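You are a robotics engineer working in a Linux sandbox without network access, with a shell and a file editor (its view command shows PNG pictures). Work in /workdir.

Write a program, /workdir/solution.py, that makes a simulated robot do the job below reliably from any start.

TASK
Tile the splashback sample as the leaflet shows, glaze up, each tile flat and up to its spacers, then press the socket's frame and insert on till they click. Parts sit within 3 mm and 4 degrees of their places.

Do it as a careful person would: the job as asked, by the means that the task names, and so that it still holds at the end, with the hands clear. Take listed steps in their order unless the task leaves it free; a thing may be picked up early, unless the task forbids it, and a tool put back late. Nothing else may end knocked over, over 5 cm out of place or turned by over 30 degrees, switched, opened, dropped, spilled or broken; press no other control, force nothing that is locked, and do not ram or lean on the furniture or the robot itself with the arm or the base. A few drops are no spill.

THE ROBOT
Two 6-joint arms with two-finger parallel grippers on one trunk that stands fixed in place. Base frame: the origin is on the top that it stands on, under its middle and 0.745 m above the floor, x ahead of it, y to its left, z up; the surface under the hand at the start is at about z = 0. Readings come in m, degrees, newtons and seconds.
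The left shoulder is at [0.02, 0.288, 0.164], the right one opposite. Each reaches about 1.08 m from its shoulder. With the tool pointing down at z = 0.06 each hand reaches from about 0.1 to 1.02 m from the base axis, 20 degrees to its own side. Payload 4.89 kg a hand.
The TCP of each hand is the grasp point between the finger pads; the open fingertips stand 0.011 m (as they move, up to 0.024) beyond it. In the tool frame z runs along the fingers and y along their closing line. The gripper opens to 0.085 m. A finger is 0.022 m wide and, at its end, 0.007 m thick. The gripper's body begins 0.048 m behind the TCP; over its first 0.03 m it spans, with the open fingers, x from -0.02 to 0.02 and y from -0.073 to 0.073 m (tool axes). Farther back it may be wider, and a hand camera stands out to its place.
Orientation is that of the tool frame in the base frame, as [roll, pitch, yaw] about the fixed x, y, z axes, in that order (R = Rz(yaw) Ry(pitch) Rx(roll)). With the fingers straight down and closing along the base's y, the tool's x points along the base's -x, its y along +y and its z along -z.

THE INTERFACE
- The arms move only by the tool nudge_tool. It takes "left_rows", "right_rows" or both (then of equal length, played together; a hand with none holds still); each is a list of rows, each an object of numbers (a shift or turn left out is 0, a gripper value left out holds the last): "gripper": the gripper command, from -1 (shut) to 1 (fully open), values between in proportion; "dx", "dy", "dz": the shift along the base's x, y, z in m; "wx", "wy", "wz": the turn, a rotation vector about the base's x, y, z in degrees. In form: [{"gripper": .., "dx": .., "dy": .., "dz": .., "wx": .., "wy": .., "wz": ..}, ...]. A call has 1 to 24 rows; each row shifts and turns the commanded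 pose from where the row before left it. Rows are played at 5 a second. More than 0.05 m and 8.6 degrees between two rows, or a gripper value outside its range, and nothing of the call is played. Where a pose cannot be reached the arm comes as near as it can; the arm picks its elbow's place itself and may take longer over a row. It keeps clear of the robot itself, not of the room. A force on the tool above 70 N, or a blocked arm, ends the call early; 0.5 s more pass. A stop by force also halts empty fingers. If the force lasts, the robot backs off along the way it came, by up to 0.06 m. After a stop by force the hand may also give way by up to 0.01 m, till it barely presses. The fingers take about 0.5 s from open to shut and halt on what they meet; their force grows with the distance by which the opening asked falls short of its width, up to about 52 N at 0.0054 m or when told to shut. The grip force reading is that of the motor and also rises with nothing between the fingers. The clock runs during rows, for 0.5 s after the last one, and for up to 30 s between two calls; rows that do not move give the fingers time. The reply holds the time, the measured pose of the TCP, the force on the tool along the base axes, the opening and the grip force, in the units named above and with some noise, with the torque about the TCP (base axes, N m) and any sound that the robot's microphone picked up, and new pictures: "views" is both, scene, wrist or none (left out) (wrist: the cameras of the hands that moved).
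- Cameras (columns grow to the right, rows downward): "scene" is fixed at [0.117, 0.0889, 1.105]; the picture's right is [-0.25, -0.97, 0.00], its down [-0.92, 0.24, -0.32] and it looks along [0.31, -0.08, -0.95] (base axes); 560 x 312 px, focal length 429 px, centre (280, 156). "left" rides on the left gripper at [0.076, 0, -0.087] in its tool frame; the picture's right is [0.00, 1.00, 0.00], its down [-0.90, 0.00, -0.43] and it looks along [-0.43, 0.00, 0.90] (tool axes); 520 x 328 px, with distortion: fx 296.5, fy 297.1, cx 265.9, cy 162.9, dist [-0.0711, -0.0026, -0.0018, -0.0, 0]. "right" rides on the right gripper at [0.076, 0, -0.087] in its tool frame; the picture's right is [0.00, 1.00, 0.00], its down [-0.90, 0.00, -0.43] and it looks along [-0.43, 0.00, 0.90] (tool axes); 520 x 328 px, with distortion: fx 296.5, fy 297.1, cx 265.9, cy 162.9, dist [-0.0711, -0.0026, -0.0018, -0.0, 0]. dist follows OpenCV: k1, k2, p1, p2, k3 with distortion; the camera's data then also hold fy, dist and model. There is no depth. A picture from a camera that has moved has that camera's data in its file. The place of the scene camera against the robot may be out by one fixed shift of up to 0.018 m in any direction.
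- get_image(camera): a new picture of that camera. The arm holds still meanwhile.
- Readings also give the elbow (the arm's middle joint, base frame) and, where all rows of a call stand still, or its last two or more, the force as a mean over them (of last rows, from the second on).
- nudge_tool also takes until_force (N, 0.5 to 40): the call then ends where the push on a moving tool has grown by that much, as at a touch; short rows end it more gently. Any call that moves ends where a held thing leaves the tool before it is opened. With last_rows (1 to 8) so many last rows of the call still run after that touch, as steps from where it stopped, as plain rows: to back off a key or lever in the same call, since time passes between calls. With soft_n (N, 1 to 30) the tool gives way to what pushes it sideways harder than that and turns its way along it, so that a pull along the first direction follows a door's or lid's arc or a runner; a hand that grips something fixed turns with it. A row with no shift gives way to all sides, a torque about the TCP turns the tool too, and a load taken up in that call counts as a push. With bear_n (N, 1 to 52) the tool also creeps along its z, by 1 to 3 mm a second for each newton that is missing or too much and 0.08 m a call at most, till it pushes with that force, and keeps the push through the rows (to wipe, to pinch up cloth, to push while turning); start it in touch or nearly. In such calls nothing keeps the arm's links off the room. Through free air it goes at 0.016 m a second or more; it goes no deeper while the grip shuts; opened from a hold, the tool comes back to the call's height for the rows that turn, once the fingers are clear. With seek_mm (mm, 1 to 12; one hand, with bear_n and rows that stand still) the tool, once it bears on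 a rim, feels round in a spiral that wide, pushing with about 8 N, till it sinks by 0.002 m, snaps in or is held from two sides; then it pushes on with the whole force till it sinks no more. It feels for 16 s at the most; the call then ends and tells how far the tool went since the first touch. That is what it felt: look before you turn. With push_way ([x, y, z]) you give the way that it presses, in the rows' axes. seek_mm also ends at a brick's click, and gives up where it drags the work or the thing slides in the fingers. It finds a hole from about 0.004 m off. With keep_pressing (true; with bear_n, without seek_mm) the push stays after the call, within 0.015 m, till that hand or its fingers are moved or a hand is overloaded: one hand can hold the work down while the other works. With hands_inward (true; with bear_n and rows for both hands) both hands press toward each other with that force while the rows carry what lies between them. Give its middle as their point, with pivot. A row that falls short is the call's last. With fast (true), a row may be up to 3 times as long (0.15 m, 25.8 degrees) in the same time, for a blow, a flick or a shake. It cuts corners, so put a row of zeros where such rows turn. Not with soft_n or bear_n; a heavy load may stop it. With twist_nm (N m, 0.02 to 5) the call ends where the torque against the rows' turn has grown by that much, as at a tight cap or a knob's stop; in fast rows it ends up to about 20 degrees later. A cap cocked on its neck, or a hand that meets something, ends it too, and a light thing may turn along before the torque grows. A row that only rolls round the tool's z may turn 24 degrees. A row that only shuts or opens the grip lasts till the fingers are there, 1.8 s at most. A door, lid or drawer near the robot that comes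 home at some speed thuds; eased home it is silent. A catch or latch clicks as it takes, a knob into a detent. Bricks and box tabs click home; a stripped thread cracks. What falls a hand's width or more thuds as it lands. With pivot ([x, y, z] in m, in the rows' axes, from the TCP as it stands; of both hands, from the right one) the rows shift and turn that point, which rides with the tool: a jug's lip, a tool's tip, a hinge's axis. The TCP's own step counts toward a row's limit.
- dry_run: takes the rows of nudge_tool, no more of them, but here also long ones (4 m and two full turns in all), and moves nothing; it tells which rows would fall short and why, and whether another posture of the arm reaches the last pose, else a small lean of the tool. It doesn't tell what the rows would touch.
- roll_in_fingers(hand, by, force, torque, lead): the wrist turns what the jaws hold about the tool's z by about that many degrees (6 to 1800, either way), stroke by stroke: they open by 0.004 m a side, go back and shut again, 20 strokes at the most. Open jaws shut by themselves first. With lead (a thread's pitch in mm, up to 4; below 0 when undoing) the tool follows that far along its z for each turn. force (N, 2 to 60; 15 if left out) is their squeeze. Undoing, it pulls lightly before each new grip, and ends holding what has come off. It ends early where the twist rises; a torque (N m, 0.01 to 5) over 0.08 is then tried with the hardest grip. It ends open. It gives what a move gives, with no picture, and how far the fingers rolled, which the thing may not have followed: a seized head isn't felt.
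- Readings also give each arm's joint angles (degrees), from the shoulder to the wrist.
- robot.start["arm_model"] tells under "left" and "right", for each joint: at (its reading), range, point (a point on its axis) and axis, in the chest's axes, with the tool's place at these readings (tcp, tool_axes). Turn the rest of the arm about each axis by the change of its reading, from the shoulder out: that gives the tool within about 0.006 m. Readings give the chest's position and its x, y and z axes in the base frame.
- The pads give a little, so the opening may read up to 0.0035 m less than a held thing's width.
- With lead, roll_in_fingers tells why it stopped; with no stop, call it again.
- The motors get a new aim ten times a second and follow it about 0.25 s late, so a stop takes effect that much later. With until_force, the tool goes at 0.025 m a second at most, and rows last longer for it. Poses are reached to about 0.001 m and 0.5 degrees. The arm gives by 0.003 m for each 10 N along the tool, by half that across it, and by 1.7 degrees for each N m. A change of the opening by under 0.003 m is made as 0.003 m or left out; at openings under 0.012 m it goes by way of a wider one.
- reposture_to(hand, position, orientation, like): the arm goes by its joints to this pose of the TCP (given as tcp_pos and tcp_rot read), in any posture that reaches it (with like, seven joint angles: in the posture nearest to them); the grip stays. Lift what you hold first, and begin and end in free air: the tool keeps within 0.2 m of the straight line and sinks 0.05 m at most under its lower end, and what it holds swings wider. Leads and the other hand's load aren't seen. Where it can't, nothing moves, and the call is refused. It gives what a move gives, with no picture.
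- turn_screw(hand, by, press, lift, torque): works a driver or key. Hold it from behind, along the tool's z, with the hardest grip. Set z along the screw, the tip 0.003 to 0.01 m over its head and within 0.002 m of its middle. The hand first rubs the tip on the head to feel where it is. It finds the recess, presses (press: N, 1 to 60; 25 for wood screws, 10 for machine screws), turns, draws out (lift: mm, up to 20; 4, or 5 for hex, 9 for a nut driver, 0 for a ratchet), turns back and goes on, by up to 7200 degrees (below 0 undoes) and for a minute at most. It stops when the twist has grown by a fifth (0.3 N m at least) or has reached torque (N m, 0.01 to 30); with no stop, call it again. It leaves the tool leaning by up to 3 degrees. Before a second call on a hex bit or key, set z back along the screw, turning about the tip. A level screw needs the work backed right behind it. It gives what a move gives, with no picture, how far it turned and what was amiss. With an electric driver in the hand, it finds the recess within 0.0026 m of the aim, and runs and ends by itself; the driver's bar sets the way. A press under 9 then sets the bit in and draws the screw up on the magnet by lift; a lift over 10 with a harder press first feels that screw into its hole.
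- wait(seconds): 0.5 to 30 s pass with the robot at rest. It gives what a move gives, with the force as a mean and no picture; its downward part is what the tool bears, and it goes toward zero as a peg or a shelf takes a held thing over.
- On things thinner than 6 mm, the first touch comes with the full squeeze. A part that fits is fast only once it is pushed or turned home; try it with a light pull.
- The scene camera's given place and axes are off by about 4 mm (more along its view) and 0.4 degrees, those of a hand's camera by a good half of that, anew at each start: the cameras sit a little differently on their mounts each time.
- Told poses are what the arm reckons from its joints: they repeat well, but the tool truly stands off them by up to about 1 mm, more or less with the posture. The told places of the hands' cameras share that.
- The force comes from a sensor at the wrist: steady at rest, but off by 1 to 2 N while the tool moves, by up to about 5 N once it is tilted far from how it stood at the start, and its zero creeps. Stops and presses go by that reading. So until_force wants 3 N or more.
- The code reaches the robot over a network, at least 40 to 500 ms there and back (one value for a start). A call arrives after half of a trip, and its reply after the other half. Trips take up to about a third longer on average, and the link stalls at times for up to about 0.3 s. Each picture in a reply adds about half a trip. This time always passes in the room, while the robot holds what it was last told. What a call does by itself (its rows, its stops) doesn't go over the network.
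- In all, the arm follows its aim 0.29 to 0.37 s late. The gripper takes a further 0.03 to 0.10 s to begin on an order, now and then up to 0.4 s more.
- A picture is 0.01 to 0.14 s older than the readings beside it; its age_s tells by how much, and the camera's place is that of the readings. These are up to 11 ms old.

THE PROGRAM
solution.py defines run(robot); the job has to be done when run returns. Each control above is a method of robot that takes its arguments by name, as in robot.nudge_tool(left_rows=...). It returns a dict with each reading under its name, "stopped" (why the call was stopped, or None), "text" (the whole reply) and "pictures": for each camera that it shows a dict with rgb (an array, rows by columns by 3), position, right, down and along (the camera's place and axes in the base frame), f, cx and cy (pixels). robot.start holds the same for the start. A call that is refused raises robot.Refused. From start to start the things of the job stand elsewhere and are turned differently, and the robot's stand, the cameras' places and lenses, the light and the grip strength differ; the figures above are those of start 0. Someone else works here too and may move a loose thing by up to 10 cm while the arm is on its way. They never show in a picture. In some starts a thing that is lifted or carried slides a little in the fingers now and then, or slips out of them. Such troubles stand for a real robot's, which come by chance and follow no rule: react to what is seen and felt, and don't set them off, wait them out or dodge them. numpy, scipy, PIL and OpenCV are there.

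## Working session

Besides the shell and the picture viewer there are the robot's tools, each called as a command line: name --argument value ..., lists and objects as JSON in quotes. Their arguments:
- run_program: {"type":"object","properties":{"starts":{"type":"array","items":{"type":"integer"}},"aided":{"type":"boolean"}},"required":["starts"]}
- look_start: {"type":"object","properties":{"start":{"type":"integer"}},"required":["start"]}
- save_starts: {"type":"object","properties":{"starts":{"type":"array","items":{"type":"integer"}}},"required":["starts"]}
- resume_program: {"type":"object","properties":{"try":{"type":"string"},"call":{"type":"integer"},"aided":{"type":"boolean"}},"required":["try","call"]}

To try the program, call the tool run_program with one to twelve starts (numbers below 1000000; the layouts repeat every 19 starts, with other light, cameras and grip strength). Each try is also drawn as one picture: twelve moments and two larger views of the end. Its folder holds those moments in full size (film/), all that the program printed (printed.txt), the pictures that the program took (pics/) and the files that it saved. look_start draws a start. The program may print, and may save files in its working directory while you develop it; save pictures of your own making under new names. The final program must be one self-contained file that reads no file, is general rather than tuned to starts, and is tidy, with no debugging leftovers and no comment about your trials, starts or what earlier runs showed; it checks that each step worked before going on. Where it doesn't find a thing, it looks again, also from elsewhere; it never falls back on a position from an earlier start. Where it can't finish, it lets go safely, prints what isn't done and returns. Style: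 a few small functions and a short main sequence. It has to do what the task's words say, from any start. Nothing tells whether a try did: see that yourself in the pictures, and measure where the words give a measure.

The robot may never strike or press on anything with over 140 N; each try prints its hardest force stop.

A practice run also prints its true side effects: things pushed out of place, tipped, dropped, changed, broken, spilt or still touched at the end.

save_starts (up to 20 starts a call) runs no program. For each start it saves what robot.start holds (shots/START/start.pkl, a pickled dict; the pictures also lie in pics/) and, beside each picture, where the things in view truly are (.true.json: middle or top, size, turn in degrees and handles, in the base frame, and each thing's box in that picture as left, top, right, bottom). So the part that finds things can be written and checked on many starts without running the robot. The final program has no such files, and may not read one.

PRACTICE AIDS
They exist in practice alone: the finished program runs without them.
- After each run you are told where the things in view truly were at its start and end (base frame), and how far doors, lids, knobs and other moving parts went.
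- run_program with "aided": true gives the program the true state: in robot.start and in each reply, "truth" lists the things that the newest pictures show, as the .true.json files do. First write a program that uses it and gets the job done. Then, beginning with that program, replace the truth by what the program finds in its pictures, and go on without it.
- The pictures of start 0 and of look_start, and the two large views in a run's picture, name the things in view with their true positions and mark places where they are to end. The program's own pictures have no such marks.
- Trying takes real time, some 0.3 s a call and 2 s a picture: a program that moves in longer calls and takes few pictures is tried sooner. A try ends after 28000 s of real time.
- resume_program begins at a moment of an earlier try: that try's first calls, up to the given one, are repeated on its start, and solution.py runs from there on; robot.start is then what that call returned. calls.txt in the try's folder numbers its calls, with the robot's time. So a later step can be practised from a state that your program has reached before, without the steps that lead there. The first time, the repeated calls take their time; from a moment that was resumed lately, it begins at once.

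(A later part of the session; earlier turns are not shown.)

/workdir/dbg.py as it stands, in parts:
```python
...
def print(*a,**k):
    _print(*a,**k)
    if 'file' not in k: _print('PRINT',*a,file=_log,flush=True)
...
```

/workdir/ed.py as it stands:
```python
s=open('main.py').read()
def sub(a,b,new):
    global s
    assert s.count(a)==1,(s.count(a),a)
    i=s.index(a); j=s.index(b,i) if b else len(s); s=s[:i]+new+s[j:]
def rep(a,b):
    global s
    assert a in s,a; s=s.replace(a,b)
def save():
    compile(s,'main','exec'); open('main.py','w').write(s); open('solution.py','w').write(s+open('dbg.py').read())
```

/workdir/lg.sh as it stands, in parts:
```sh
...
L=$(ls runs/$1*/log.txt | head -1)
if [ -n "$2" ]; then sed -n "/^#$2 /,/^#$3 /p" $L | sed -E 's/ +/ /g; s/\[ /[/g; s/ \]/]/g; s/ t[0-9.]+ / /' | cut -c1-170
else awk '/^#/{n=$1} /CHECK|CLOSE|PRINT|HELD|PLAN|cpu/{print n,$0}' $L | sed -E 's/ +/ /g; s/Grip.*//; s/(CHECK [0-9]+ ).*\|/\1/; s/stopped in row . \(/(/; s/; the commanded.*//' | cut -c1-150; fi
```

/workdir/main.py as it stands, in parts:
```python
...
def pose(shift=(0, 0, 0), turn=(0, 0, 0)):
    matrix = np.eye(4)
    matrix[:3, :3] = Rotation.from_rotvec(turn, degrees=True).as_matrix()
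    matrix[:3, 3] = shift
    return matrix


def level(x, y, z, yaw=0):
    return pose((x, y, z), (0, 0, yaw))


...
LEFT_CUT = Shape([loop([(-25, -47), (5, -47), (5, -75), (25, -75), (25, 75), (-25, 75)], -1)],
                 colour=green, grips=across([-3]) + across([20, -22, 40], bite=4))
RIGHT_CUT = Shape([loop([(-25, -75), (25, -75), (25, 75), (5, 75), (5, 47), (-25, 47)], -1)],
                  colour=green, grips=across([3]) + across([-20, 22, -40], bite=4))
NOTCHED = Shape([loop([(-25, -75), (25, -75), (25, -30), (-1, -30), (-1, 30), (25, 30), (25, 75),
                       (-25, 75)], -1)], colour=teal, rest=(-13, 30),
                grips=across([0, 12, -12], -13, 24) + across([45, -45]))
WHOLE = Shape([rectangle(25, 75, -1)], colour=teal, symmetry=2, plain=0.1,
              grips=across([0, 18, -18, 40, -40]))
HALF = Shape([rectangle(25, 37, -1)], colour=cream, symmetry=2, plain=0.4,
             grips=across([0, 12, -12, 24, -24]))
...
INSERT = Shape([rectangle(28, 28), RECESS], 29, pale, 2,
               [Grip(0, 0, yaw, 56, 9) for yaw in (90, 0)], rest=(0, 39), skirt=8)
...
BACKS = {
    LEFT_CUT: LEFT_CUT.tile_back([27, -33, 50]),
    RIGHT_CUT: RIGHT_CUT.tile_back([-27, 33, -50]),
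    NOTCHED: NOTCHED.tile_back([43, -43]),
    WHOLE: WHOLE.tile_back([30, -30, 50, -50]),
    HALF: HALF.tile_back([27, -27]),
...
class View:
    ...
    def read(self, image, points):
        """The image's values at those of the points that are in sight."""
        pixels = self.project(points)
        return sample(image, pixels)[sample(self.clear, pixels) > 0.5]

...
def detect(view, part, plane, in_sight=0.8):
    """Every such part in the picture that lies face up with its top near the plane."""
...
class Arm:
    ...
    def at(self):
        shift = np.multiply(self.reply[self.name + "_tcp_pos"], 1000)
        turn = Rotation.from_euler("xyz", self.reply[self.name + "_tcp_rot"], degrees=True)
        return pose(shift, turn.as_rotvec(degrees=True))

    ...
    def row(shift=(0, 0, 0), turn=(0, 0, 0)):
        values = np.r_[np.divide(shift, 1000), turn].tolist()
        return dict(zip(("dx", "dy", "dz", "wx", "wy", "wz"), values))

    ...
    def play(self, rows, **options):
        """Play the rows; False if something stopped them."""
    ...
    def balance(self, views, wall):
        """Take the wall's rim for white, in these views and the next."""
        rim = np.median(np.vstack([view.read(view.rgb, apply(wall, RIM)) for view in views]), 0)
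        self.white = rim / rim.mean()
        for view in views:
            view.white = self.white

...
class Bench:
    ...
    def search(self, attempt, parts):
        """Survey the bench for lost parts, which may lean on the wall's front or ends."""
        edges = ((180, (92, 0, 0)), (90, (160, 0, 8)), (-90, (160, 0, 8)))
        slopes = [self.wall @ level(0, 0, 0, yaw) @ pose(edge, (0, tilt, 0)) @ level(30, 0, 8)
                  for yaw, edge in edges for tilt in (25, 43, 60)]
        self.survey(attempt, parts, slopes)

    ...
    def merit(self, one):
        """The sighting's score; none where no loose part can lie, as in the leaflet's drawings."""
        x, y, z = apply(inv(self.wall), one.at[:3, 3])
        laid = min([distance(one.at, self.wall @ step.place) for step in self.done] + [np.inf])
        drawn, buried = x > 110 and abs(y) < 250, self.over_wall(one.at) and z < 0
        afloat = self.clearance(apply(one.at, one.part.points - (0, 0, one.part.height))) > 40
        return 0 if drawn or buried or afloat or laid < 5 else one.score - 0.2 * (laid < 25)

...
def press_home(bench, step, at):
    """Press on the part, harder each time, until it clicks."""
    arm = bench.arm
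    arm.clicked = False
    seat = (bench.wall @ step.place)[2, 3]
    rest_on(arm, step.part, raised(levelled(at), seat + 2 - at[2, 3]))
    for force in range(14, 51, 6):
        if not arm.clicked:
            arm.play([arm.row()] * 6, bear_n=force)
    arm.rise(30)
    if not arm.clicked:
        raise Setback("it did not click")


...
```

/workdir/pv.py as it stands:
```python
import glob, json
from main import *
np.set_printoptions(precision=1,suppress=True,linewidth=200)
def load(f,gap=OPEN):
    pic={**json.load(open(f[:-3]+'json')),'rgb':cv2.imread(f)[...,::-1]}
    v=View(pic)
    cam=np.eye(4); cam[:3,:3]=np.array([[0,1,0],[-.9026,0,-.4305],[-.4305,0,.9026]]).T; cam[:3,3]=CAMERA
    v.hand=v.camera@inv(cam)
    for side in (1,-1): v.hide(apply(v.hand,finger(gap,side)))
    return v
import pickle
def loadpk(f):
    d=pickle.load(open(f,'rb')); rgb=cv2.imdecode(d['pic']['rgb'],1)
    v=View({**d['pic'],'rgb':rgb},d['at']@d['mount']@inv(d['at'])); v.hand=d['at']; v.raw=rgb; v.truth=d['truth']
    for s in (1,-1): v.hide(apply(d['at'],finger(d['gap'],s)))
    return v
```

```bash
cd /workdir; grep -E "look<(approach|pick|see_held|receive)|bear_n|PRINT|CHECK" runs/029_start211/log.txt | sed -E 's/ +/ /g; s/\[ /[/g; s/ t[0-9.]+ / /' | cut -c1-120 | head -24; python3 vv.py 4 0.7 029_start211:$(grep -oP '#\K\d+(?= get_image look<(approach|pick))' runs/029_start211/log.txt | head -4 | paste -sd,)
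```

```text
 CHECK 8 0: -0.2 0.5 -0.0 / 0.2 0.0 -0.3 | 1: -0.1 -1.4 -0.2 / -0.1 0.0 0.2 | 2: 0.5 -0.8 0.1 / -0.2 -0.0 0.5 | 3: -0.3 
 CHECK 8 0: -0.2 1.3 -0.1 / 0.1 0.0 -0.3 | 1: -0.3 -0.6 0.0 / -0.1 -0.0 0.1 | 2: 0.2 -0.3 0.0 / 0.1 -0.0 0.5 | 3: -0.2 1
#55 get_image look<approach<pick
#59 get_image look<approach<pick
#63 get_image look<pick
#70 get_image look<see_held
PRINT laid face down: socket frame
 CHECK 8 0: -0.2 0.3 -0.1 / 0.1 0.0 -0.3 | 1: -0.2 -1.2 -0.1 / -0.1 -0.0 0.2 | 2: 0.5 -0.8 -0.0 / -0.0 -0.1 0.5 | 3: -0.
 CHECK 8 0: -0.2 1.7 -0.1 / 0.1 0.1 -0.3 | 1: -0.2 -0.5 0.1 / -0.2 -0.0 0.0 | 2: 0.3 -0.4 0.1 / 0.1 -0.0 0.5 | 3: -0.1 1
#127 get_image look<approach<pick
#131 get_image look<approach<pick
#135 get_image look<pick<fetch
#142 get_image look<see_held
#156 press_home r6 {'bear_n': 14} [370.7 -35.8 92.5] [-180. 0. -87.5] F [-0.9 -2.9 12. ] g 61.5 5.2 
#157 press_home r6 {'bear_n': 20} [370.8 -35.7 92.4] [179.9 0. -87.6] F [-2.7 -4. 19.3] g 61.9 6.1 
#158 press_home r6 {'bear_n': 26} [371. -35.4 92.1] [179.8 0.1 -87.6] F [-3.1 -2. 26.9] g 62.9 9.6 
#159 press_home r6 {'bear_n': 32} [372.2 -35.4 92.4] [179.9 0. -87.6] F [-0.7 0.7 -0.2] g 63.6 0.0 STOP row 6 (right han
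#160 press_home r6 {'bear_n': 38} [378.3 -34.6 86.4] [-178.9 0.1 -87.7] F [9.1 -1.9 24.9] g 66.6 11.9 
#161 press_home r6 {'bear_n': 44} [378.9 -34.1 85.5] [-179.7 0.1 -87.7] F [9.2 -6.3 43.9] g 69.4 21.3 
#162 press_home r6 {'bear_n': 50} [378.5 -34. 85.1] [-180. 0.3 -87.6] F [6.8 -3.9 49.5] g 69.7 23.4 
PRINT socket frame: it did not click
 CHECK 8 0: -0.1 1.7 -0.1 / 0.1 0.0 -0.2 | 1: -0.3 -0.2 0.2 / -0.1 -0.0 0.0 | 2: 0.3 0.1 -0.1 / -0.0 -0.0 0.5 | 3: -0.1 
#176 press_home r6 {'bear_n': 14} [371.6 -35.6 92.5] [179.8 0.1 -87.8] F [-2. -2. 14.5] g 61.5 5.2 
#177 press_home r6 {'bear_n': 20} [371.7 -35.5 92.3] [179.8 0. -87.8] F [-1.9 -4.1 19.7] g 61.9 6.5 
```

View /workdir/v/a.png

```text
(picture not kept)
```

```bash
cd /workdir; python3 - <<'EOF'
import glob,re,collections
C=collections.Counter()
for lg in glob.glob('runs/0[12]*/log.txt'):
    for l in open(lg):
        if 'press_home' in l and ('snap' in l or 'click' in l):
            m=re.search(r"bear_n': (\d+)",l); g=float(re.search(r' g (\S+)',l)[1])
            C['frame' if g>52 else 'insert', int(m[1]) if m else 0]+=1
print(sorted(C.items()))
EOF
grep "^#159 " runs/029_start211/log.txt | cut -c100-300
cat > fb.py <<'EOF'
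from pv import *
import re,sys
NAME={LEFT_CUT:'L',RIGHT_CUT:'R',NOTCHED:'N',WHOLE:'W',HALF:'H',INSERT:'I'}
n=0
for d in sorted(glob.glob('runs/022*')+glob.glob('runs/020*'))[int(sys.argv[1])::2]:
    txt=open(d+'/log.txt').read()
    ns=list(map(int,re.findall(r'#(\d+) get_image look<survey',txt)))
    for first in sorted({0,max(len(ns)-5,0)}):
        vs=[loadpk(f'{d}/v{k:04d}.pkl') for k in ns[first:first+5]]
        w=[t for v in vs for t in v.truth if t['name']=='sample wall block'][0]
        b=Bench.__new__(Bench); b.wall=level(*np.array(w['centre'][:2])*1000,56,w['yaw']+90); b.done=[]; b.loose=[]
        Arm.balance(b,vs,b.wall); n+=1
        edges = ((180, (92, 0, 0)), (90, (160, 0, 8)), (-90, (160, 0, 8)))
        planes=[level(0,0,22),level(0,0,64)]+[b.wall @ level(0, 0, 0, yaw) @ pose(edge, (0, 43, 0)) @ level(30, 0, 8) for yaw, edge in edges]
        for p,back in BACKS.items():
            for v in vs:
                for pl in planes:
                    for o in detect(v,back,pl):
                        if b.merit(o): print(d,first,NAME[p],round(o.score,2),o.at[:3,3],flush=True)
print('surveys',n)
EOF
(OMP_NUM_THREADS=1 timeout 560 python3 fb.py 0 > fb0.txt 2>&1 & OMP_NUM_THREADS=1 timeout 560 python3 fb.py 1 > fb1.txt 2>&1; wait); tail -n 8 fb0.txt fb1.txt
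```

```text
[(('frame', 14), 7), (('frame', 20), 5), (('frame', 26), 2), (('frame', 30), 2), (('frame', 32), 18), (('frame', 38), 10), (('insert', 14), 3), (('insert', 20), 9), (('insert', 26), 18), (('insert', 30), 1), (('insert', 32), 12)]
] g 63.6 0.0 STOP row 6 (right hand): the held thing left the tool; the commanded pose is now the measured one 
==> fb0.txt <==
surveys 12

==> fb1.txt <==
surveys 11
```

```bash
cd /workdir; python3 - <<'EOF'
import glob,re,numpy as np
for lg in sorted(glob.glob('runs/02[0128]*/log.txt')):
    L=[l for l in open(lg) if ' press_home' in l and 'bear_n' in l and float(re.search(r' g (\S+)',l)[1])>52]
    if len(L)<4: continue
    P=[[np.array(x.split(),float) for x in re.findall(r'\[([-\d. ]+)\]',l)[:3]] for l in L]
    print(lg[5:-8],' | '.join('%.0f,%.0f,%.1f F%.0f g%s%s'%(*(p[0]-P[0][0]),p[2][2],re.search(r' g (\d+)',l)[1],' STOP'*('STOP' in l)) for p,l in list(zip(P,L))[2:]))
EOF
```

```text
020_start0 0,0,-0.4 F25 g62 | 1,0,-0.7 F32 g62 | 1,-0,-1.7 F37 g62
020_start40 0,0,-0.5 F28 g61 | 1,0,-0.8 F32 g62 | 1,0,-1.9 F38 g62
020_start51 1,0,-0.6 F25 g62 | 1,0,-1.8 F31 g62
020_start55 0,0,-0.5 F27 g62 | 1,-0,-2.3 F28 g64
021_start100 1,0,-0.3 F27 g62 | 1,0,-0.6 F-0 g63 STOP
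021_start101 0,0,-0.1 F25 g61 | 0,0,-0.9 F32 g62 | 2,-0,-2.6 F48 g66
021_start103 0,0,-0.5 F25 g62 | 0,0,-1.0 F32 g62 | 0,0,-2.6 F39 g65
021_start104 1,0,-0.5 F26 g62 | 1,0,-0.8 F32 g63 | 1,-0,-3.1 F38 g66
021_start106 -0,-1,0.1 F27 g62 | 0,-1,-0.2 F31 g63 | 0,-1,-0.8 F-1 g63 STOP
021_start107 0,0,-0.5 F27 g62 | 1,0,-2.3 F33 g65
022_start109 0,0,-0.5 F25 g62 | 0,-0,-2.1 F34 g64
022_start110 1,0,-0.5 F28 g63 | 1,0,-0.5 F-1 g62 STOP
022_start111 1,0,-0.4 F26 g61 | 1,-0,-1.4 F32 g62
022_start114 0,0,-0.4 F26 g62 | 0,-0,-1.7 F32 g62
022_start115 0,0,-0.5 F26 g62 | 1,-0,-1.4 F33 g62
028_start200 0,0,-0.5 F27 g63 | 1,0,-2.5 F31 g65
028_start211 1,0,-0.4 F27 g62 | 0,-0,-1.6 F32 g63
```

```bash
cd /workdir; grep -E "press_home r6" runs/029_start211/log.txt | sed -E 's/ +/ /g; s/\[ /[/g; s/ t[0-9.]+ / /; s/press_home r6//' | cut -c1-125 | tail -12
```

```text
#178  {'bear_n': 26} [372. -35.5 92.2] [179.7 0.1 -87.8] F [-2.5 -1.8 25.3] g 62.6 8.8 
#179  {'bear_n': 32} [372.2 -35.2 91.7] [179.6 0.1 -87.8] F [-2.7 -3.3 31.7] g 63.2 11.2 
#180  {'bear_n': 38} [371.7 -35.2 90. ] [-180. 0.1 -87.9] F [-4.1 -3.6 37. ] g 67.7 16.1 
#181  {'bear_n': 44} [372. -35.1 89.6] [179.9 0.1 -87.9] F [-5.6 -5.1 44.8] g 68.3 21.2 
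#182  {'bear_n': 50} [372. -35. 89.2] [-179.9 0.1 -87.9] F [-5.4 -6.3 49.5] g 69.4 24.3 
#234  {'bear_n': 14} [371.2 -34.9 92.4] [180. 0. -87.5] F [-1.9 -3.8 14.3] g 61.5 5.1 
#235  {'bear_n': 20} [371.4 -34.8 92.2] [179.9 0. -87.5] F [-2.4 -4.8 19.8] g 61.9 6.4 
#236  {'bear_n': 26} [371.8 -35. 92. ] [179.8 0.1 -87.5] F [-3.4 -6.3 27. ] g 62.9 9.7 
#237  {'bear_n': 32} [371.6 -34.9 91.9] [179.9 0. -87.5] F [-2.6 -7.5 32. ] g 63.2 11.0 
#238  {'bear_n': 38} [371.4 -34.7 90.2] [179.8 0. -87.6] F [-5.3 -6.2 36.5] g 67.3 15.3 
#239  {'bear_n': 44} [371.8 -34.7 89.8] [179.7 0.1 -87.6] F [-5.8 -4.3 43.3] g 68.3 19.5 
#240  {'bear_n': 50} [372. -34.5 89.3] [179.6 0.2 -87.6] F [-6.4 -5.8 49.7] g 69.4 22.8 
```

```bash
cd /workdir; python3 - <<'EOF'
from ed import *
rep('''        if not arm.clicked:
            arm.play([arm.row()] * 6, bear_n=force)
''','''        if arm.clicked or not arm.play([arm.row()] * 6, bear_n=force):
            break
''')
save()
EOF
cp main.py main_030.py; wc -l main.py
```

```text
1130 main.py
```

run_program --starts '[190140,218,190220,190080]' --aided true

```text
start 190140: the program ran to its end; ended at 861 s after 452 calls; force stops 0; side effects: none; picture: runs/030_start190140/film.png
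truly, at the start (base frame, m): sample wall block middle [0.428, 0.06, 0.04], turned -90.0 degrees; left corner cut tile middle [0.475, 0.365, 0.02], turned -90.0 degrees; right corner cut tile middle [0.475, -0.245, 0.02], turned -90.0 degrees; whole tile middle [0.39, 0.365, 0.02], turned -90.0 degrees; notched tile middle [0.39, -0.245, 0.02], turned -90.0 degrees; half tile middle [0.305, 0.42, 0.02], turned -90.0 degrees; half tile middle [0.305, 0.31, 0.02], turned -90.0 degrees; half tile middle [0.305, -0.19, 0.02], turned -90.0 degrees; half tile middle [0.305, -0.3, 0.02], turned -90.0 degrees; socket frame middle [0.219, 0.134, 0.012], turned 12.0 degrees; socket insert middle [0.182, -0.048, 0.015], turned -46.0 degrees; splashback leaflet middle [0.648, 0.066, 0.133], turned -89.0 degrees; tiling kit board middle [0.385, 0.06, 0.016], turned -90.0 degrees
truly, at the end (base frame, m): sample wall block middle [0.428, 0.06, 0.04], turned -90.0 degrees; left corner cut tile middle [0.429, 0.137, 0.06], turned -90.0 degrees; right corner cut tile middle [0.428, -0.016, 0.06], turned -90.0 degrees; whole tile middle [0.481, 0.06, 0.06], turned -90.0 degrees; notched tile middle [0.376, 0.059, 0.06], turned -90.0 degrees; half tile middle [0.376, 0.175, 0.06], turned -90.0 degrees; half tile middle [0.481, 0.175, 0.06], turned -90.0 degrees; half tile middle [0.481, -0.055, 0.06], turned -90.0 degrees; half tile middle [0.376, -0.055, 0.06], turned -90.0 degrees; socket frame middle [0.404, 0.06, 0.069], turned -90.0 degrees; socket insert middle [0.404, 0.06, 0.063], turned -90.0 degrees
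The sample is tiled and the socket is on.

start 218: the program ran to its end; ended at 747 s after 449 calls; force stops 0; side effects: none; picture: runs/030_start218/film.png
truly, at the start (base frame, m): sample wall block middle [0.428, 0.06, 0.04], turned -90.0 degrees; left corner cut tile middle [0.475, 0.365, 0.02], turned -90.0 degrees; right corner cut tile middle [0.475, -0.245, 0.02], turned -90.0 degrees; whole tile middle [0.39, 0.365, 0.02], turned -90.0 degrees; notched tile middle [0.39, -0.245, 0.02], turned -90.0 degrees; half tile middle [0.305, 0.31, 0.02], turned -90.0 degrees; half tile middle [0.305, -0.19, 0.02], turned -90.0 degrees; half tile middle [0.305, -0.3, 0.02], turned -90.0 degrees; socket frame middle [0.208, 0.068, 0.011], turned 119.0 degrees; socket insert middle [0.27, -0.098, 0.024], turned 78.0 degrees; splashback leaflet middle [0.659, 0.036, 0.133], turned -89.0 degrees; tiling kit board middle [0.385, 0.06, 0.016], turned -90.0 degrees
truly, at the end (base frame, m): sample wall block middle [0.428, 0.06, 0.04], turned -90.0 degrees; left corner cut tile middle [0.428, 0.137, 0.06], turned -90.0 degrees; right corner cut tile middle [0.428, -0.016, 0.06], turned -90.0 degrees; whole tile middle [0.481, 0.061, 0.06], turned -90.0 degrees; notched tile middle [0.375, 0.06, 0.06], turned -91.0 degrees; half tile middle [0.376, 0.175, 0.06], turned -90.0 degrees; half tile middle [0.481, 0.175, 0.06], turned -90.0 degrees; half tile middle [0.481, -0.055, 0.06], turned -90.0 degrees; half tile middle [0.376, -0.055, 0.06], turned -90.0 degrees; socket frame middle [0.404, 0.06, 0.069], turned 90.0 degrees; socket insert middle [0.404, 0.06, 0.063], turned 90.0 degrees
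The sample is tiled and the socket is on.

start 190220: the program ran to its end; ended at 809 s after 440 calls; force stops 0; side effects: none; picture: runs/030_start190220/film.png
truly, at the start (base frame, m): sample wall block middle [0.378, 0.01, 0.04], turned -90.0 degrees; left corner cut tile middle [0.425, 0.315, 0.02], turned -90.0 degrees; right corner cut tile middle [0.425, -0.295, 0.02], turned -90.0 degrees; whole tile middle [0.34, 0.315, 0.02], turned -90.0 degrees; notched tile middle [0.34, -0.295, 0.02], turned -90.0 degrees; half tile middle [0.255, 0.26, 0.02], turned -90.0 degrees; half tile middle [0.255, -0.24, 0.02], turned -90.0 degrees; half tile middle [0.255, -0.35, 0.02], turned -90.0 degrees; socket frame middle [0.156, 0.143, 0.011], turned -131.0 degrees; socket insert middle [0.175, -0.104, 0.023], turned -115.0 degrees; splashback leaflet middle [0.607, 0.037, 0.133], turned -91.0 degrees; tiling kit board middle [0.335, 0.01, 0.016], turned -90.0 degrees
truly, at the end (base frame, m): sample wall block middle [0.378, 0.01, 0.04], turned -90.0 degrees; left corner cut tile middle [0.378, 0.086, 0.06], turned -90.0 degrees; right corner cut tile middle [0.378, -0.067, 0.06], turned -90.0 degrees; whole tile middle [0.431, 0.01, 0.06], turned -90.0 degrees; notched tile middle [0.325, 0.01, 0.06], turned -90.0 degrees; half tile middle [0.326, 0.124, 0.06], turned -90.0 degrees; half tile middle [0.431, 0.123, 0.06], turned -90.0 degrees; half tile middle [0.431, -0.106, 0.06], turned -90.0 degrees; half tile middle [0.326, -0.105, 0.06], turned -90.0 degrees; socket frame middle [0.354, 0.01, 0.069], turned 180.0 degrees; socket insert middle [0.354, 0.01, 0.063], turned -90.0 degrees
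The sample is tiled and the socket is on.

start 190080: the program ran to its end; ended at 746 s after 442 calls; force stops 0; side effects: none; picture: runs/030_start190080/film.png
truly, at the start (base frame, m): sample wall block middle [0.428, 0.06, 0.04], turned -90.0 degrees; left corner cut tile middle [0.475, 0.365, 0.02], turned -90.0 degrees; right corner cut tile middle [0.475, -0.245, 0.02], turned -90.0 degrees; notched tile middle [0.39, -0.245, 0.02], turned -90.0 degrees; half tile middle [0.305, 0.42, 0.02], turned -90.0 degrees; half tile middle [0.305, 0.31, 0.02], turned -90.0 degrees; half tile middle [0.305, -0.19, 0.02], turned -90.0 degrees; half tile middle [0.305, -0.3, 0.02], turned -90.0 degrees; socket frame middle [0.168, 0.293, 0.005], turned -64.0 degrees; splashback leaflet middle [0.643, 0.06, 0.133], turned -90.0 degrees; tiling kit board middle [0.385, 0.06, 0.016], turned -90.0 degrees
truly, at the end (base frame, m): sample wall block middle [0.428, 0.06, 0.04], turned -90.0 degrees; left corner cut tile middle [0.429, 0.137, 0.06], turned -90.0 degrees; right corner cut tile middle [0.428, -0.016, 0.06], turned -90.0 degrees; whole tile middle [0.481, 0.06, 0.06], turned -90.0 degrees; notched tile middle [0.376, 0.061, 0.06], turned -90.0 degrees; half tile middle [0.481, 0.175, 0.06], turned -90.0 degrees; half tile middle [0.481, -0.055, 0.06], turned -90.0 degrees; half tile middle [0.376, -0.055, 0.06], turned -90.0 degrees; socket insert middle [0.404, 0.06, 0.063], turned -90.0 degrees
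The sample is tiled and the socket is on.
```

```bash
cd /workdir && ls && cmp main.py main_030.py; wc -l main.py; awk 'length>100' main.py | head; sed -n 1,400p main.py
```

```text
chk.py
col.py
crop.py
dbg.py
drops.py
ds.pkl
ds.py
ed.py
endchk.py
ev.py
ev2.py
ev3.py
fb.py
fb0.txt
fb1.txt
flip.py
fp.py
ik.py
inj.py
lastpic.py
late.py
lg.sh
lib0.py
main.py
main_014.py
main_016.py
main_020.py
main_022.py
main_023.py
main_025.py
main_030.py
mh.py
ml.py
mont.py
pics
pv.py
runs
shots
slips.py
solution.py
st.pkl
st.py
st2.py
st3.py
st4.py
st5.py
start0
t1.py
t2.py
t3.py
t4.py
t5.py
t6.py
t7.py
t8.py
t9.py
tops.py
tri.py
v
vis0.py
vis1.py
vv.py
why.py
1130 main.py
"""Tile the splashback sample as its leaflet shows, then click the socket on.

Lengths are in mm, angles in degrees, and poses are 4x4 matrices. A part's frame lies in the
middle of its top face. The wall's lies on its adhesive bed, x away from the robot, y to the left.
"""
from collections import namedtuple
from copy import copy
from itertools import product

import cv2
import numpy as np
from numpy.linalg import inv, norm
from scipy.spatial.transform import Rotation


class Setback(Exception):
    """A step did not work out."""


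# ---------------------------------------------------------------- geometry

def pose(shift=(0, 0, 0), turn=(0, 0, 0)):
    matrix = np.eye(4)
    matrix[:3, :3] = Rotation.from_rotvec(turn, degrees=True).as_matrix()
    matrix[:3, 3] = shift
    return matrix


def level(x, y, z, yaw=0):
    return pose((x, y, z), (0, 0, yaw))


def downward(x, y, z, yaw, lean=0):
    """A hand pointing down. At yaw 0 it closes along y, and it leans about its closing line."""
    return level(x, y, z, yaw) @ pose(turn=(0, 180 - lean, 0))


def raised(at, by):
    return level(0, 0, by) @ at


def turn_of(at):
    return Rotation.from_matrix(at[:3, :3]).as_rotvec(degrees=True)


def tilt_of(at):
    return np.degrees(np.arccos(np.clip(at[2, 2], -1, 1)))


def levelled(at):
    return level(*at[:3, 3], np.degrees(np.arctan2(at[1, 0] - at[0, 1], at[0, 0] + at[1, 1])))


def apply(at, points):
    return np.asarray(points, float) @ at[:3, :3].T + at[:3, 3]


def distance(a, b):
    return norm(a[:3, 3] - b[:3, 3])


def apart(a, b):
    """The distance as seen from above."""
    return norm(a[:2, 3] - b[:2, 3])


def angle(a, b):
    return norm(turn_of(inv(a) @ b))


def near(a, b, mm, degrees):
    return distance(a, b) < mm and angle(a, b) < degrees


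def loop(corners, z=0):
    return [(x, y, z) for x, y in corners + corners[:1]]


def rectangle(half_x, half_y, z=0):
    return loop([(-half_x, -half_y), (half_x, -half_y), (half_x, half_y), (-half_x, half_y)], z)


# ---------------------------------------------------------------- the kit and the gripper

class Shape:
    """Edges to look for in pictures; outlines run with the material on their left."""

    def __init__(self, lines, height=8, colour=None, symmetry=1, grips=(), rest=(0, 30), skirt=0,
                 plain=0, spacing=2):
        self.lines = [np.array(line, float) for line in lines]
        self.height, self.colour, self.symmetry = height, colour, symmetry
        self.grips, self.rest, self.skirt, self.plain = grips, rest, skirt, plain
        sides = [(a, b, norm(b - a)) for line in self.lines for a, b in zip(line, line[1:])]
        samples = [(a + (b - a) * share, (b - a) / length, number if length > 15 else -1)
                   for number, (a, b, length) in enumerate(sides)
                   for share in np.linspace(0, 1, int(length / spacing) + 2)[1:-1]]
        self.points, self.along, self.side = map(np.array, zip(*samples))
        self.inward = np.cross((0, 0, 1), self.along)
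        self.half = np.abs(self.lines[0]).max(0)[:2]
        insets = [(depth, self.points + depth * self.inward) for depth in range(5, 25, 3)]
        self.face = np.vstack([ring[norm(ring[:, None] - self.points, axis=2).min(1) > depth - 1]
                               for depth, ring in insets])

    def silhouette(self, view, at):
        """The outline's points; where the camera sees a side face, those of its lower edge."""
        eye = apply(inv(at), view.camera[:3, 3])
        showing = (((self.points - eye) * self.inward).sum(1) > 0) & (self.side >= 0)
        return self.points - np.outer(showing, (0, 0, self.skirt))

    def contrast(self, inside, outside):
        """How much of an edge lies between the colours; out of glare, a glaze ends with its hue."""
        change = inside - outside
        if self.colour not in (green, teal):
            return norm(change, axis=-1)
        fading = self.colour(*np.moveaxis(change, -1, 0) - change.mean(-1))
        glare = np.clip(inside.min(-1) / 400 - 0.35, 0, 1)
        return np.maximum(fading + glare * norm(change, axis=-1), 0)

    def twins(self, at):
        """The poses in which the part looks and fits the same."""
        return [at @ level(0, 0, 0, 360 * k / self.symmetry) for k in range(self.symmetry)]

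    def nearest_twin(self, at, to):
        return min(self.twins(at), key=lambda twin: angle(twin, to))

    def tile_back(self, offsets):
        """This tile face down, to be gripped across at these offsets."""
        return Shape([self.lines[0][::-1] * (-1, 1, 1)], self.height, unglazed, self.symmetry,
                     across(offsets), rest=(-self.rest[0], self.rest[1]), plain=0.4)


def green(r, g, b):
    return g - 0.75 * r - 0.35 * b


def teal(r, g, b):
    return b - 1.2 * r


def pale(r, g, b):
    return np.min([g - 45, 4 * g - 3 * r, 5 * r - 4 * g, 2 * b - g], 0)


def cream(r, g, b):
    return np.minimum(pale(r, g, b), 8 * g - 7 * r)


def unglazed(r, g, b):
    return np.minimum(pale(r, g, b), 7 * r - 8 * g)


def slate(r, g, b):
    return np.min([150 - g, 8 * g - 7 * r, 8 * r - 7 * g, 8 * b - 7 * g], 0)


def across(offsets, x=0, width=50, bite=7.7):
    return [Grip(x, y, 90, width, bite) for y in offsets]


Grip = namedtuple("Grip", "x y yaw width bite")
Step = namedtuple("Step", "name part place slide clicks proud", defaults=(0, False, 2.5))
Found = namedtuple("Found", "part at score")
Plan = namedtuple("Plan", "cost key room width opening grasp place")

BOX = level(-24.5, 0, 12)
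RECESS = loop([(19.7 * np.cos(a), -19.7 * np.sin(a)) for a in np.radians(range(0, 360, 9))])
TRIM, TRIMS = Shape([rectangle(80, 1.5)], 9), (level(0, 156.5, 9), level(0, -156.5, 9))
WALL = Shape([rectangle(92, 165), *apply(BOX, [rectangle(28, 28), rectangle(25, 25)[::-1]])],
             colour=pale, symmetry=4)
RIM = Shape([rectangle(88, 161)]).points
LEFT_CUT = Shape([loop([(-25, -47), (5, -47), (5, -75), (25, -75), (25, 75), (-25, 75)], -1)],
                 colour=green, grips=across([-3]) + across([20, -22, 40], bite=4))
RIGHT_CUT = Shape([loop([(-25, -75), (25, -75), (25, 75), (5, 75), (5, 47), (-25, 47)], -1)],
                  colour=green, grips=across([3]) + across([-20, 22, -40], bite=4))
NOTCHED = Shape([loop([(-25, -75), (25, -75), (25, -30), (-1, -30), (-1, 30), (25, 30), (25, 75),
                       (-25, 75)], -1)], colour=teal, rest=(-13, 30),
                grips=across([0, 12, -12], -13, 24) + across([45, -45]))
WHOLE = Shape([rectangle(25, 75, -1)], colour=teal, symmetry=2, plain=0.1,
              grips=across([0, 18, -18, 40, -40]))
HALF = Shape([rectangle(25, 37, -1)], colour=cream, symmetry=2, plain=0.4,
             grips=across([0, 12, -12, 24, -24]))
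FRAME = Shape([rectangle(40.2, 40.2), rectangle(29, 29)[::-1]], 10, pale, 4,
              [Grip(0, 0, yaw, 81, 9) for yaw in (0, 90)], rest=(0, 63), skirt=8, plain=0.4)
INSERT = Shape([rectangle(28, 28), RECESS], 29, pale, 2,
               [Grip(0, 0, yaw, 56, 9) for yaw in (90, 0)], rest=(0, 39), skirt=8)

# The parts as they look face down. Their grips leave the face's first grip free for the other hand.
BACKS = {
    LEFT_CUT: LEFT_CUT.tile_back([27, -33, 50]),
    RIGHT_CUT: RIGHT_CUT.tile_back([-27, 33, -50]),
    NOTCHED: NOTCHED.tile_back([43, -43]),
    WHOLE: WHOLE.tile_back([30, -30, 50, -50]),
    HALF: HALF.tile_back([27, -27]),
    INSERT: Shape([rectangle(22.7, 22.7, -1)], 29, slate, 4,
                  [Grip(0, 0, yaw, 48, 16) for yaw in (0, 90)], rest=(0, 20), skirt=20, plain=0.2),
}

# What is in the hand's way round the robot and round the wall, as top faces and their half sizes.
BENCH_SOLIDS = [(np.eye(4), (2000, 2000)),
                (level(0, 0, 125), (85, 45)), (level(0, 0, 1100), (40, 40))]
BOARD = level(-43, 0, -47)
BATTENS = ((90, 275), (90, 360), (5, 255), (5, 356), (-80, 228), (-80, 272), (-80, 338), (-80, 382))
SPACERS = ((26.5, 45), (26.5, 125), (-26.5, 52), (-26.5, 95), (-26.5, 130))
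KIT_SOLIDS = [(BOARD, (155, 450)), (BOARD @ level(-115, -60, 22), (33, 33)),
              *((BOARD @ level(x, side * y, 7), (14, 5)) for x, y in BATTENS for side in (1, -1)),
              (np.eye(4), WALL.half), (BOX, (28, 28)), *((at, (80, 3)) for at in TRIMS),
              *((level(x, side * y, 4), (2, 6)) for x, y in SPACERS for side in (1, -1))]

# The leaflet's steps. An outer tile is laid a finger's thickness off its place and slid home.
STEPS = (
    Step("left corner cut tile", LEFT_CUT, level(0, 76.6, 8)),
    Step("right corner cut tile", RIGHT_CUT, level(0, -76.6, 8)),
    Step("notched tile", NOTCHED, level(-53, 0, 8), -13),
    Step("whole tile", WHOLE, level(53, 0, 8), 13),
    Step("back left half tile", HALF, level(53, 114.7, 8), 13),
    Step("front left half tile", HALF, level(-53, 114.7, 8), -13),
    Step("back right half tile", HALF, level(53, -114.7, 8), 13),
    Step("front right half tile", HALF, level(-53, -114.7, 8), -13),
    Step("socket frame", FRAME, raised(BOX, 6), clicks=True, proud=3),
    Step("socket insert", INSERT, raised(BOX, 9), clicks=True, proud=10),
)

OPEN = 85.3
CAMERA = np.array([76, 0, -87])
PADS = Shape([[(x, side * (OPEN / 2 + y), z) for x, y, z in line] for side in (1, -1) for line in (
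    [(-11, 0, -24), (-11, 0, 9)], [(-9, 0, 10.7), (9, 0, 10.7)],
    [(9.3, 0.5, 10.7), (9.3, 6.5, 10.7)], [(11, 1.5, -26.8), (11, 7, -26.8)])], spacing=1)


def fingertip(gap):
    """How far the fingertips stand beyond the TCP; they swing on links of 57 mm."""
    return np.sqrt(57.15 ** 2 - (gap / 2 - 5.3) ** 2) - 32.7


def finger(gap, side):
    """Points on one finger and its knuckle, in the tool frame."""
    profile = ((0, 7, 11), (5, 8, 11), (9, 11, 11), (20, 13, 11), (34, 15, 11), (41, 22, 14),
               (48, 31, 20), (60, 31, 20))
    return np.array([(across * half_width, side * (gap / 2 + out * thick), fingertip(gap) - up)
                     for up, thick, half_width in profile
                     for across in (-1, -0.5, 0, 0.5, 1) for out in (0, 0.5, 1)])


def hand_points(gap):
    """Points on the fingers and under the camera."""
    camera = CAMERA + list(product((-30, 0, 30), (-25, 0, 25), [15]))
    return np.vstack([finger(gap, 1), finger(gap, -1), camera])


# ---------------------------------------------------------------- seeing

class View:
    """A hand camera's picture, with a mask of what the hand leaves in sight."""

    def __init__(self, picture, correction=np.eye(4), white=1):
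        self.white = white
        self.rgb = cv2.GaussianBlur(np.float32(picture["rgb"]), (0, 0), 0.7)
        self.slope = norm(np.dstack(np.gradient(self.rgb, axis=(0, 1))), axis=2)
        self.blown = cv2.erode(np.float32(self.rgb.min(2) > 240), np.ones((3, 3)))
        self.clear = np.pad(np.ones(np.subtract(self.rgb.shape[:2], 8), np.float32), 4)
        self.focal = np.array([picture["f"], picture.get("fy", picture["f"])])
        self.centre = np.array([picture["cx"], picture["cy"]])
        self.lens = picture.get("dist", np.zeros(5))
        axes = [picture[name] for name in ("right", "down", "along")]
        told = np.column_stack(axes + [np.multiply(picture["position"], 1000)])
        self.camera = correction @ np.vstack([told, (0, 0, 0, 1)])

    def project(self, points):
        local = apply(inv(self.camera), points)
        x, y = (np.clip(local[..., k] / np.maximum(local[..., 2], 1), -1.3, 1.3) for k in (0, 1))
        k1, k2, p1, p2, k3 = self.lens
        r2 = x * x + y * y
        bend = 1 + r2 * (k1 + r2 * (k2 + r2 * k3))
        u = x * bend + 2 * p1 * x * y + p2 * (r2 + 2 * x * x)
        v = y * bend + 2 * p2 * x * y + p1 * (r2 + 2 * y * y)
        return np.stack([u, v], -1) * self.focal + self.centre

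    def read(self, image, points):
        """The image's values at those of the points that are in sight."""
        pixels = self.project(points)
        return sample(image, pixels)[sample(self.clear, pixels) > 0.5]

    def hide(self, points):
        hull = cv2.convexHull(np.int32(self.project(points)))
        cv2.fillConvexPoly(self.clear, hull, 0)
        cv2.polylines(self.clear, [hull], True, 0, 5)

    def without(self, part, at):
        """This view with the part masked out."""
        view, mask = copy(self), np.zeros_like(self.clear)
        for depth in np.linspace(0, part.height, 5):
            face = [np.int32(self.project(apply(at, line - (0, 0, depth)))) for line in part.lines]
            cv2.fillPoly(mask, face if part is FRAME else face[:1], 1)
        view.clear = self.clear * (1 - cv2.dilate(mask, np.ones((7, 7))))
        return view


def sample(image, pixels):
    pixels = np.float32(pixels)
    values = cv2.remap(image, pixels.reshape(len(pixels), -1, 2), None, cv2.INTER_LINEAR)
    return values.reshape(pixels.shape[:-1] + image.shape[2:])


def scan_edges(view, shape, at, points, reach):
    """For each outline point: its pixel, its normal, and the offset of the edge seen (or inf)."""
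    pixels = view.project(apply(at, points))
    along = view.project(apply(at, points + shape.along)) - pixels
    along /= norm(along, axis=1, keepdims=True) + 1e-9
    normals = along[:, ::-1] * (-1, 1)
    offsets = np.arange(-reach - 1, reach + 1.1, 0.5)
    scans = pixels[:, None] + offsets[:, None] * normals[:, None]
    profile = np.mean([sample(view.rgb, scans + k * along[:, None]) for k in (-1.5, 0, 1.5)], 0)
    slope = shape.contrast(profile[:, :-2], profile[:, 2:])
    before, middle, after = slope[:, :-2], slope[:, 1:-1], slope[:, 2:]
    peaks = (middle >= before) & (middle > after) & (middle > 2.5)
    exact = offsets[2:-2] + (after - before) / np.maximum(2 * middle - before - after, 1e-3) / 4
    best = np.argmax(peaks * middle * np.exp(-(offsets[2:-2] / reach) ** 2), 1)
    seen = peaks.any(1) & (sample(view.clear, pixels) > 0.5)
    return pixels, normals, np.where(seen, exact[np.arange(len(best)), best], np.inf)


def find_edges(view, shape, at, reach):
    """Scan the outline. A side face shows by either of its edges, so wide scans leave it out."""
    pixels, normals, offsets = scan_edges(view, shape, at, shape.points, reach)
    if shape.skirt:
        lower, _, lower_offsets = scan_edges(view, shape, at, shape.silhouette(view, at), reach)
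        offsets = np.where(np.abs(lower_offsets) < np.abs(offsets), lower_offsets, offsets)
        offsets[(np.abs(((lower - pixels) * normals).sum(1)) > 1.5) & (reach > 2)] = np.inf
    return pixels, normals, offsets


def fit(view, shape, guess, slack, reaches=(8, 5, 3, 2, 2)):
    """The pose near the guess that lays the shape on the picture's edges.

    slack says how uncertain the guess is in its three shifts and three turns.
    """
    def moved(change):
        return guess @ pose(change[:3], change[3:])

    change, prior = np.zeros(6), np.diag(1 / np.square(slack))
    for reach in reaches:
        pixels, normals, offsets = find_edges(view, shape, moved(change), reach)
        nudged = [view.project(apply(moved(change + e), shape.points)) for e in 0.1 * np.eye(6)]
        seen = np.isfinite(offsets)
        slopes, offsets = 10 * ((nudged - pixels) * normals).sum(2).T[seen], offsets[seen]
        step = np.zeros(6)
        for scale in np.multiply(reach, (1, 0.5, 0.3, 0.3)):
            weighted = slopes.T / (1 + ((offsets - slopes @ step) / scale) ** 2) ** 2
            step = np.linalg.solve(weighted @ slopes + prior, weighted @ offsets - prior @ change)
        change += step
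    return moved(change)


def sharpness(view, shape, at, shifts=np.zeros((1, 3))):
    """How sharp the edges under the outline are, for each of its shifts."""
    def under(image, points):
        return sample(image, view.project(apply(at, shifts[:, None] + points)))

    if shape.colour in (green, teal):
        inset = shape.inward * distance(at, view.camera) / view.focal[0]
        edges = shape.contrast(*(under(view.rgb, shape.points + way * inset) for way in (1, -1)))
    else:
        edges = under(view.slope, shape.points)
    if shape.skirt:
        edges = np.maximum(edges, under(view.slope, shape.silhouette(view, at)))
    return (np.sqrt(edges) * under(view.clear, shape.points)).mean(1)


def best_shift(view, shape, guess, spans, step=0.7):
    """The guess, shifted within these spans to where its outline lies on the sharpest edges."""
    shifts = np.array(list(product(*(np.arange(-span, span + 0.1, step) for span in spans))))
    return guess @ pose(shifts[sharpness(view, shape, guess, shifts).argmax()])


def support(view, shape, at, in_sight=0.4):
    """The share of the outline in sight that lies on edges, less if a whole side is missing."""
    pixels, _, offsets = find_edges(view, shape, at, 2)
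    visible = sample(view.clear, pixels) > 0.5
    if visible.mean() < in_sight:
        return 0
    hit = np.clip(1.7 - np.abs(offsets), 0.6 * sample(view.blown, pixels), 1)
    sides = [hit[visible & (shape.side == number)] for number in np.unique(shape.side)]
    missing = sum(len(side) > 5 and side.mean() < 0.3 for side in sides)
    return hit[visible].mean() - 0.08 * missing


def outline_matches(view, part, plane, cell=2.5):
    """Poses in the plane at which the picture's edges run like the part's outline."""
    drop = view.camera[2, 3] - plane[2, 3]
    middle = apply(inv(plane), view.camera[:3, 3] - view.camera[:3, 2] * drop / view.camera[2, 2])
    radius = int(norm(part.half) / cell) + 2
    xs, ys = (c + np.arange(-0.6 * drop - 100, 0.6 * drop + 100, cell) for c in middle[:2])
    grid = apply(plane, np.stack(np.broadcast_arrays(xs[:, None], ys, 0), -1))
    pixels = view.project(grid)
    flattened = cv2.GaussianBlur(sample(view.rgb, pixels), (0, 0), 0.8)
    along_x, along_y = np.gradient(flattened, axis=(0, 1))
    field = ((along_x + 1j * along_y) ** 2).sum(2)
    field *= sample(view.clear, pixels) * (np.abs(grid[..., 2] - 50) < 80) / (np.abs(field) + 100)
    field = np.float32(np.dstack([field.real, field.imag]))
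    best = np.zeros(np.subtract(field.shape[:2], 2 * radius))
```

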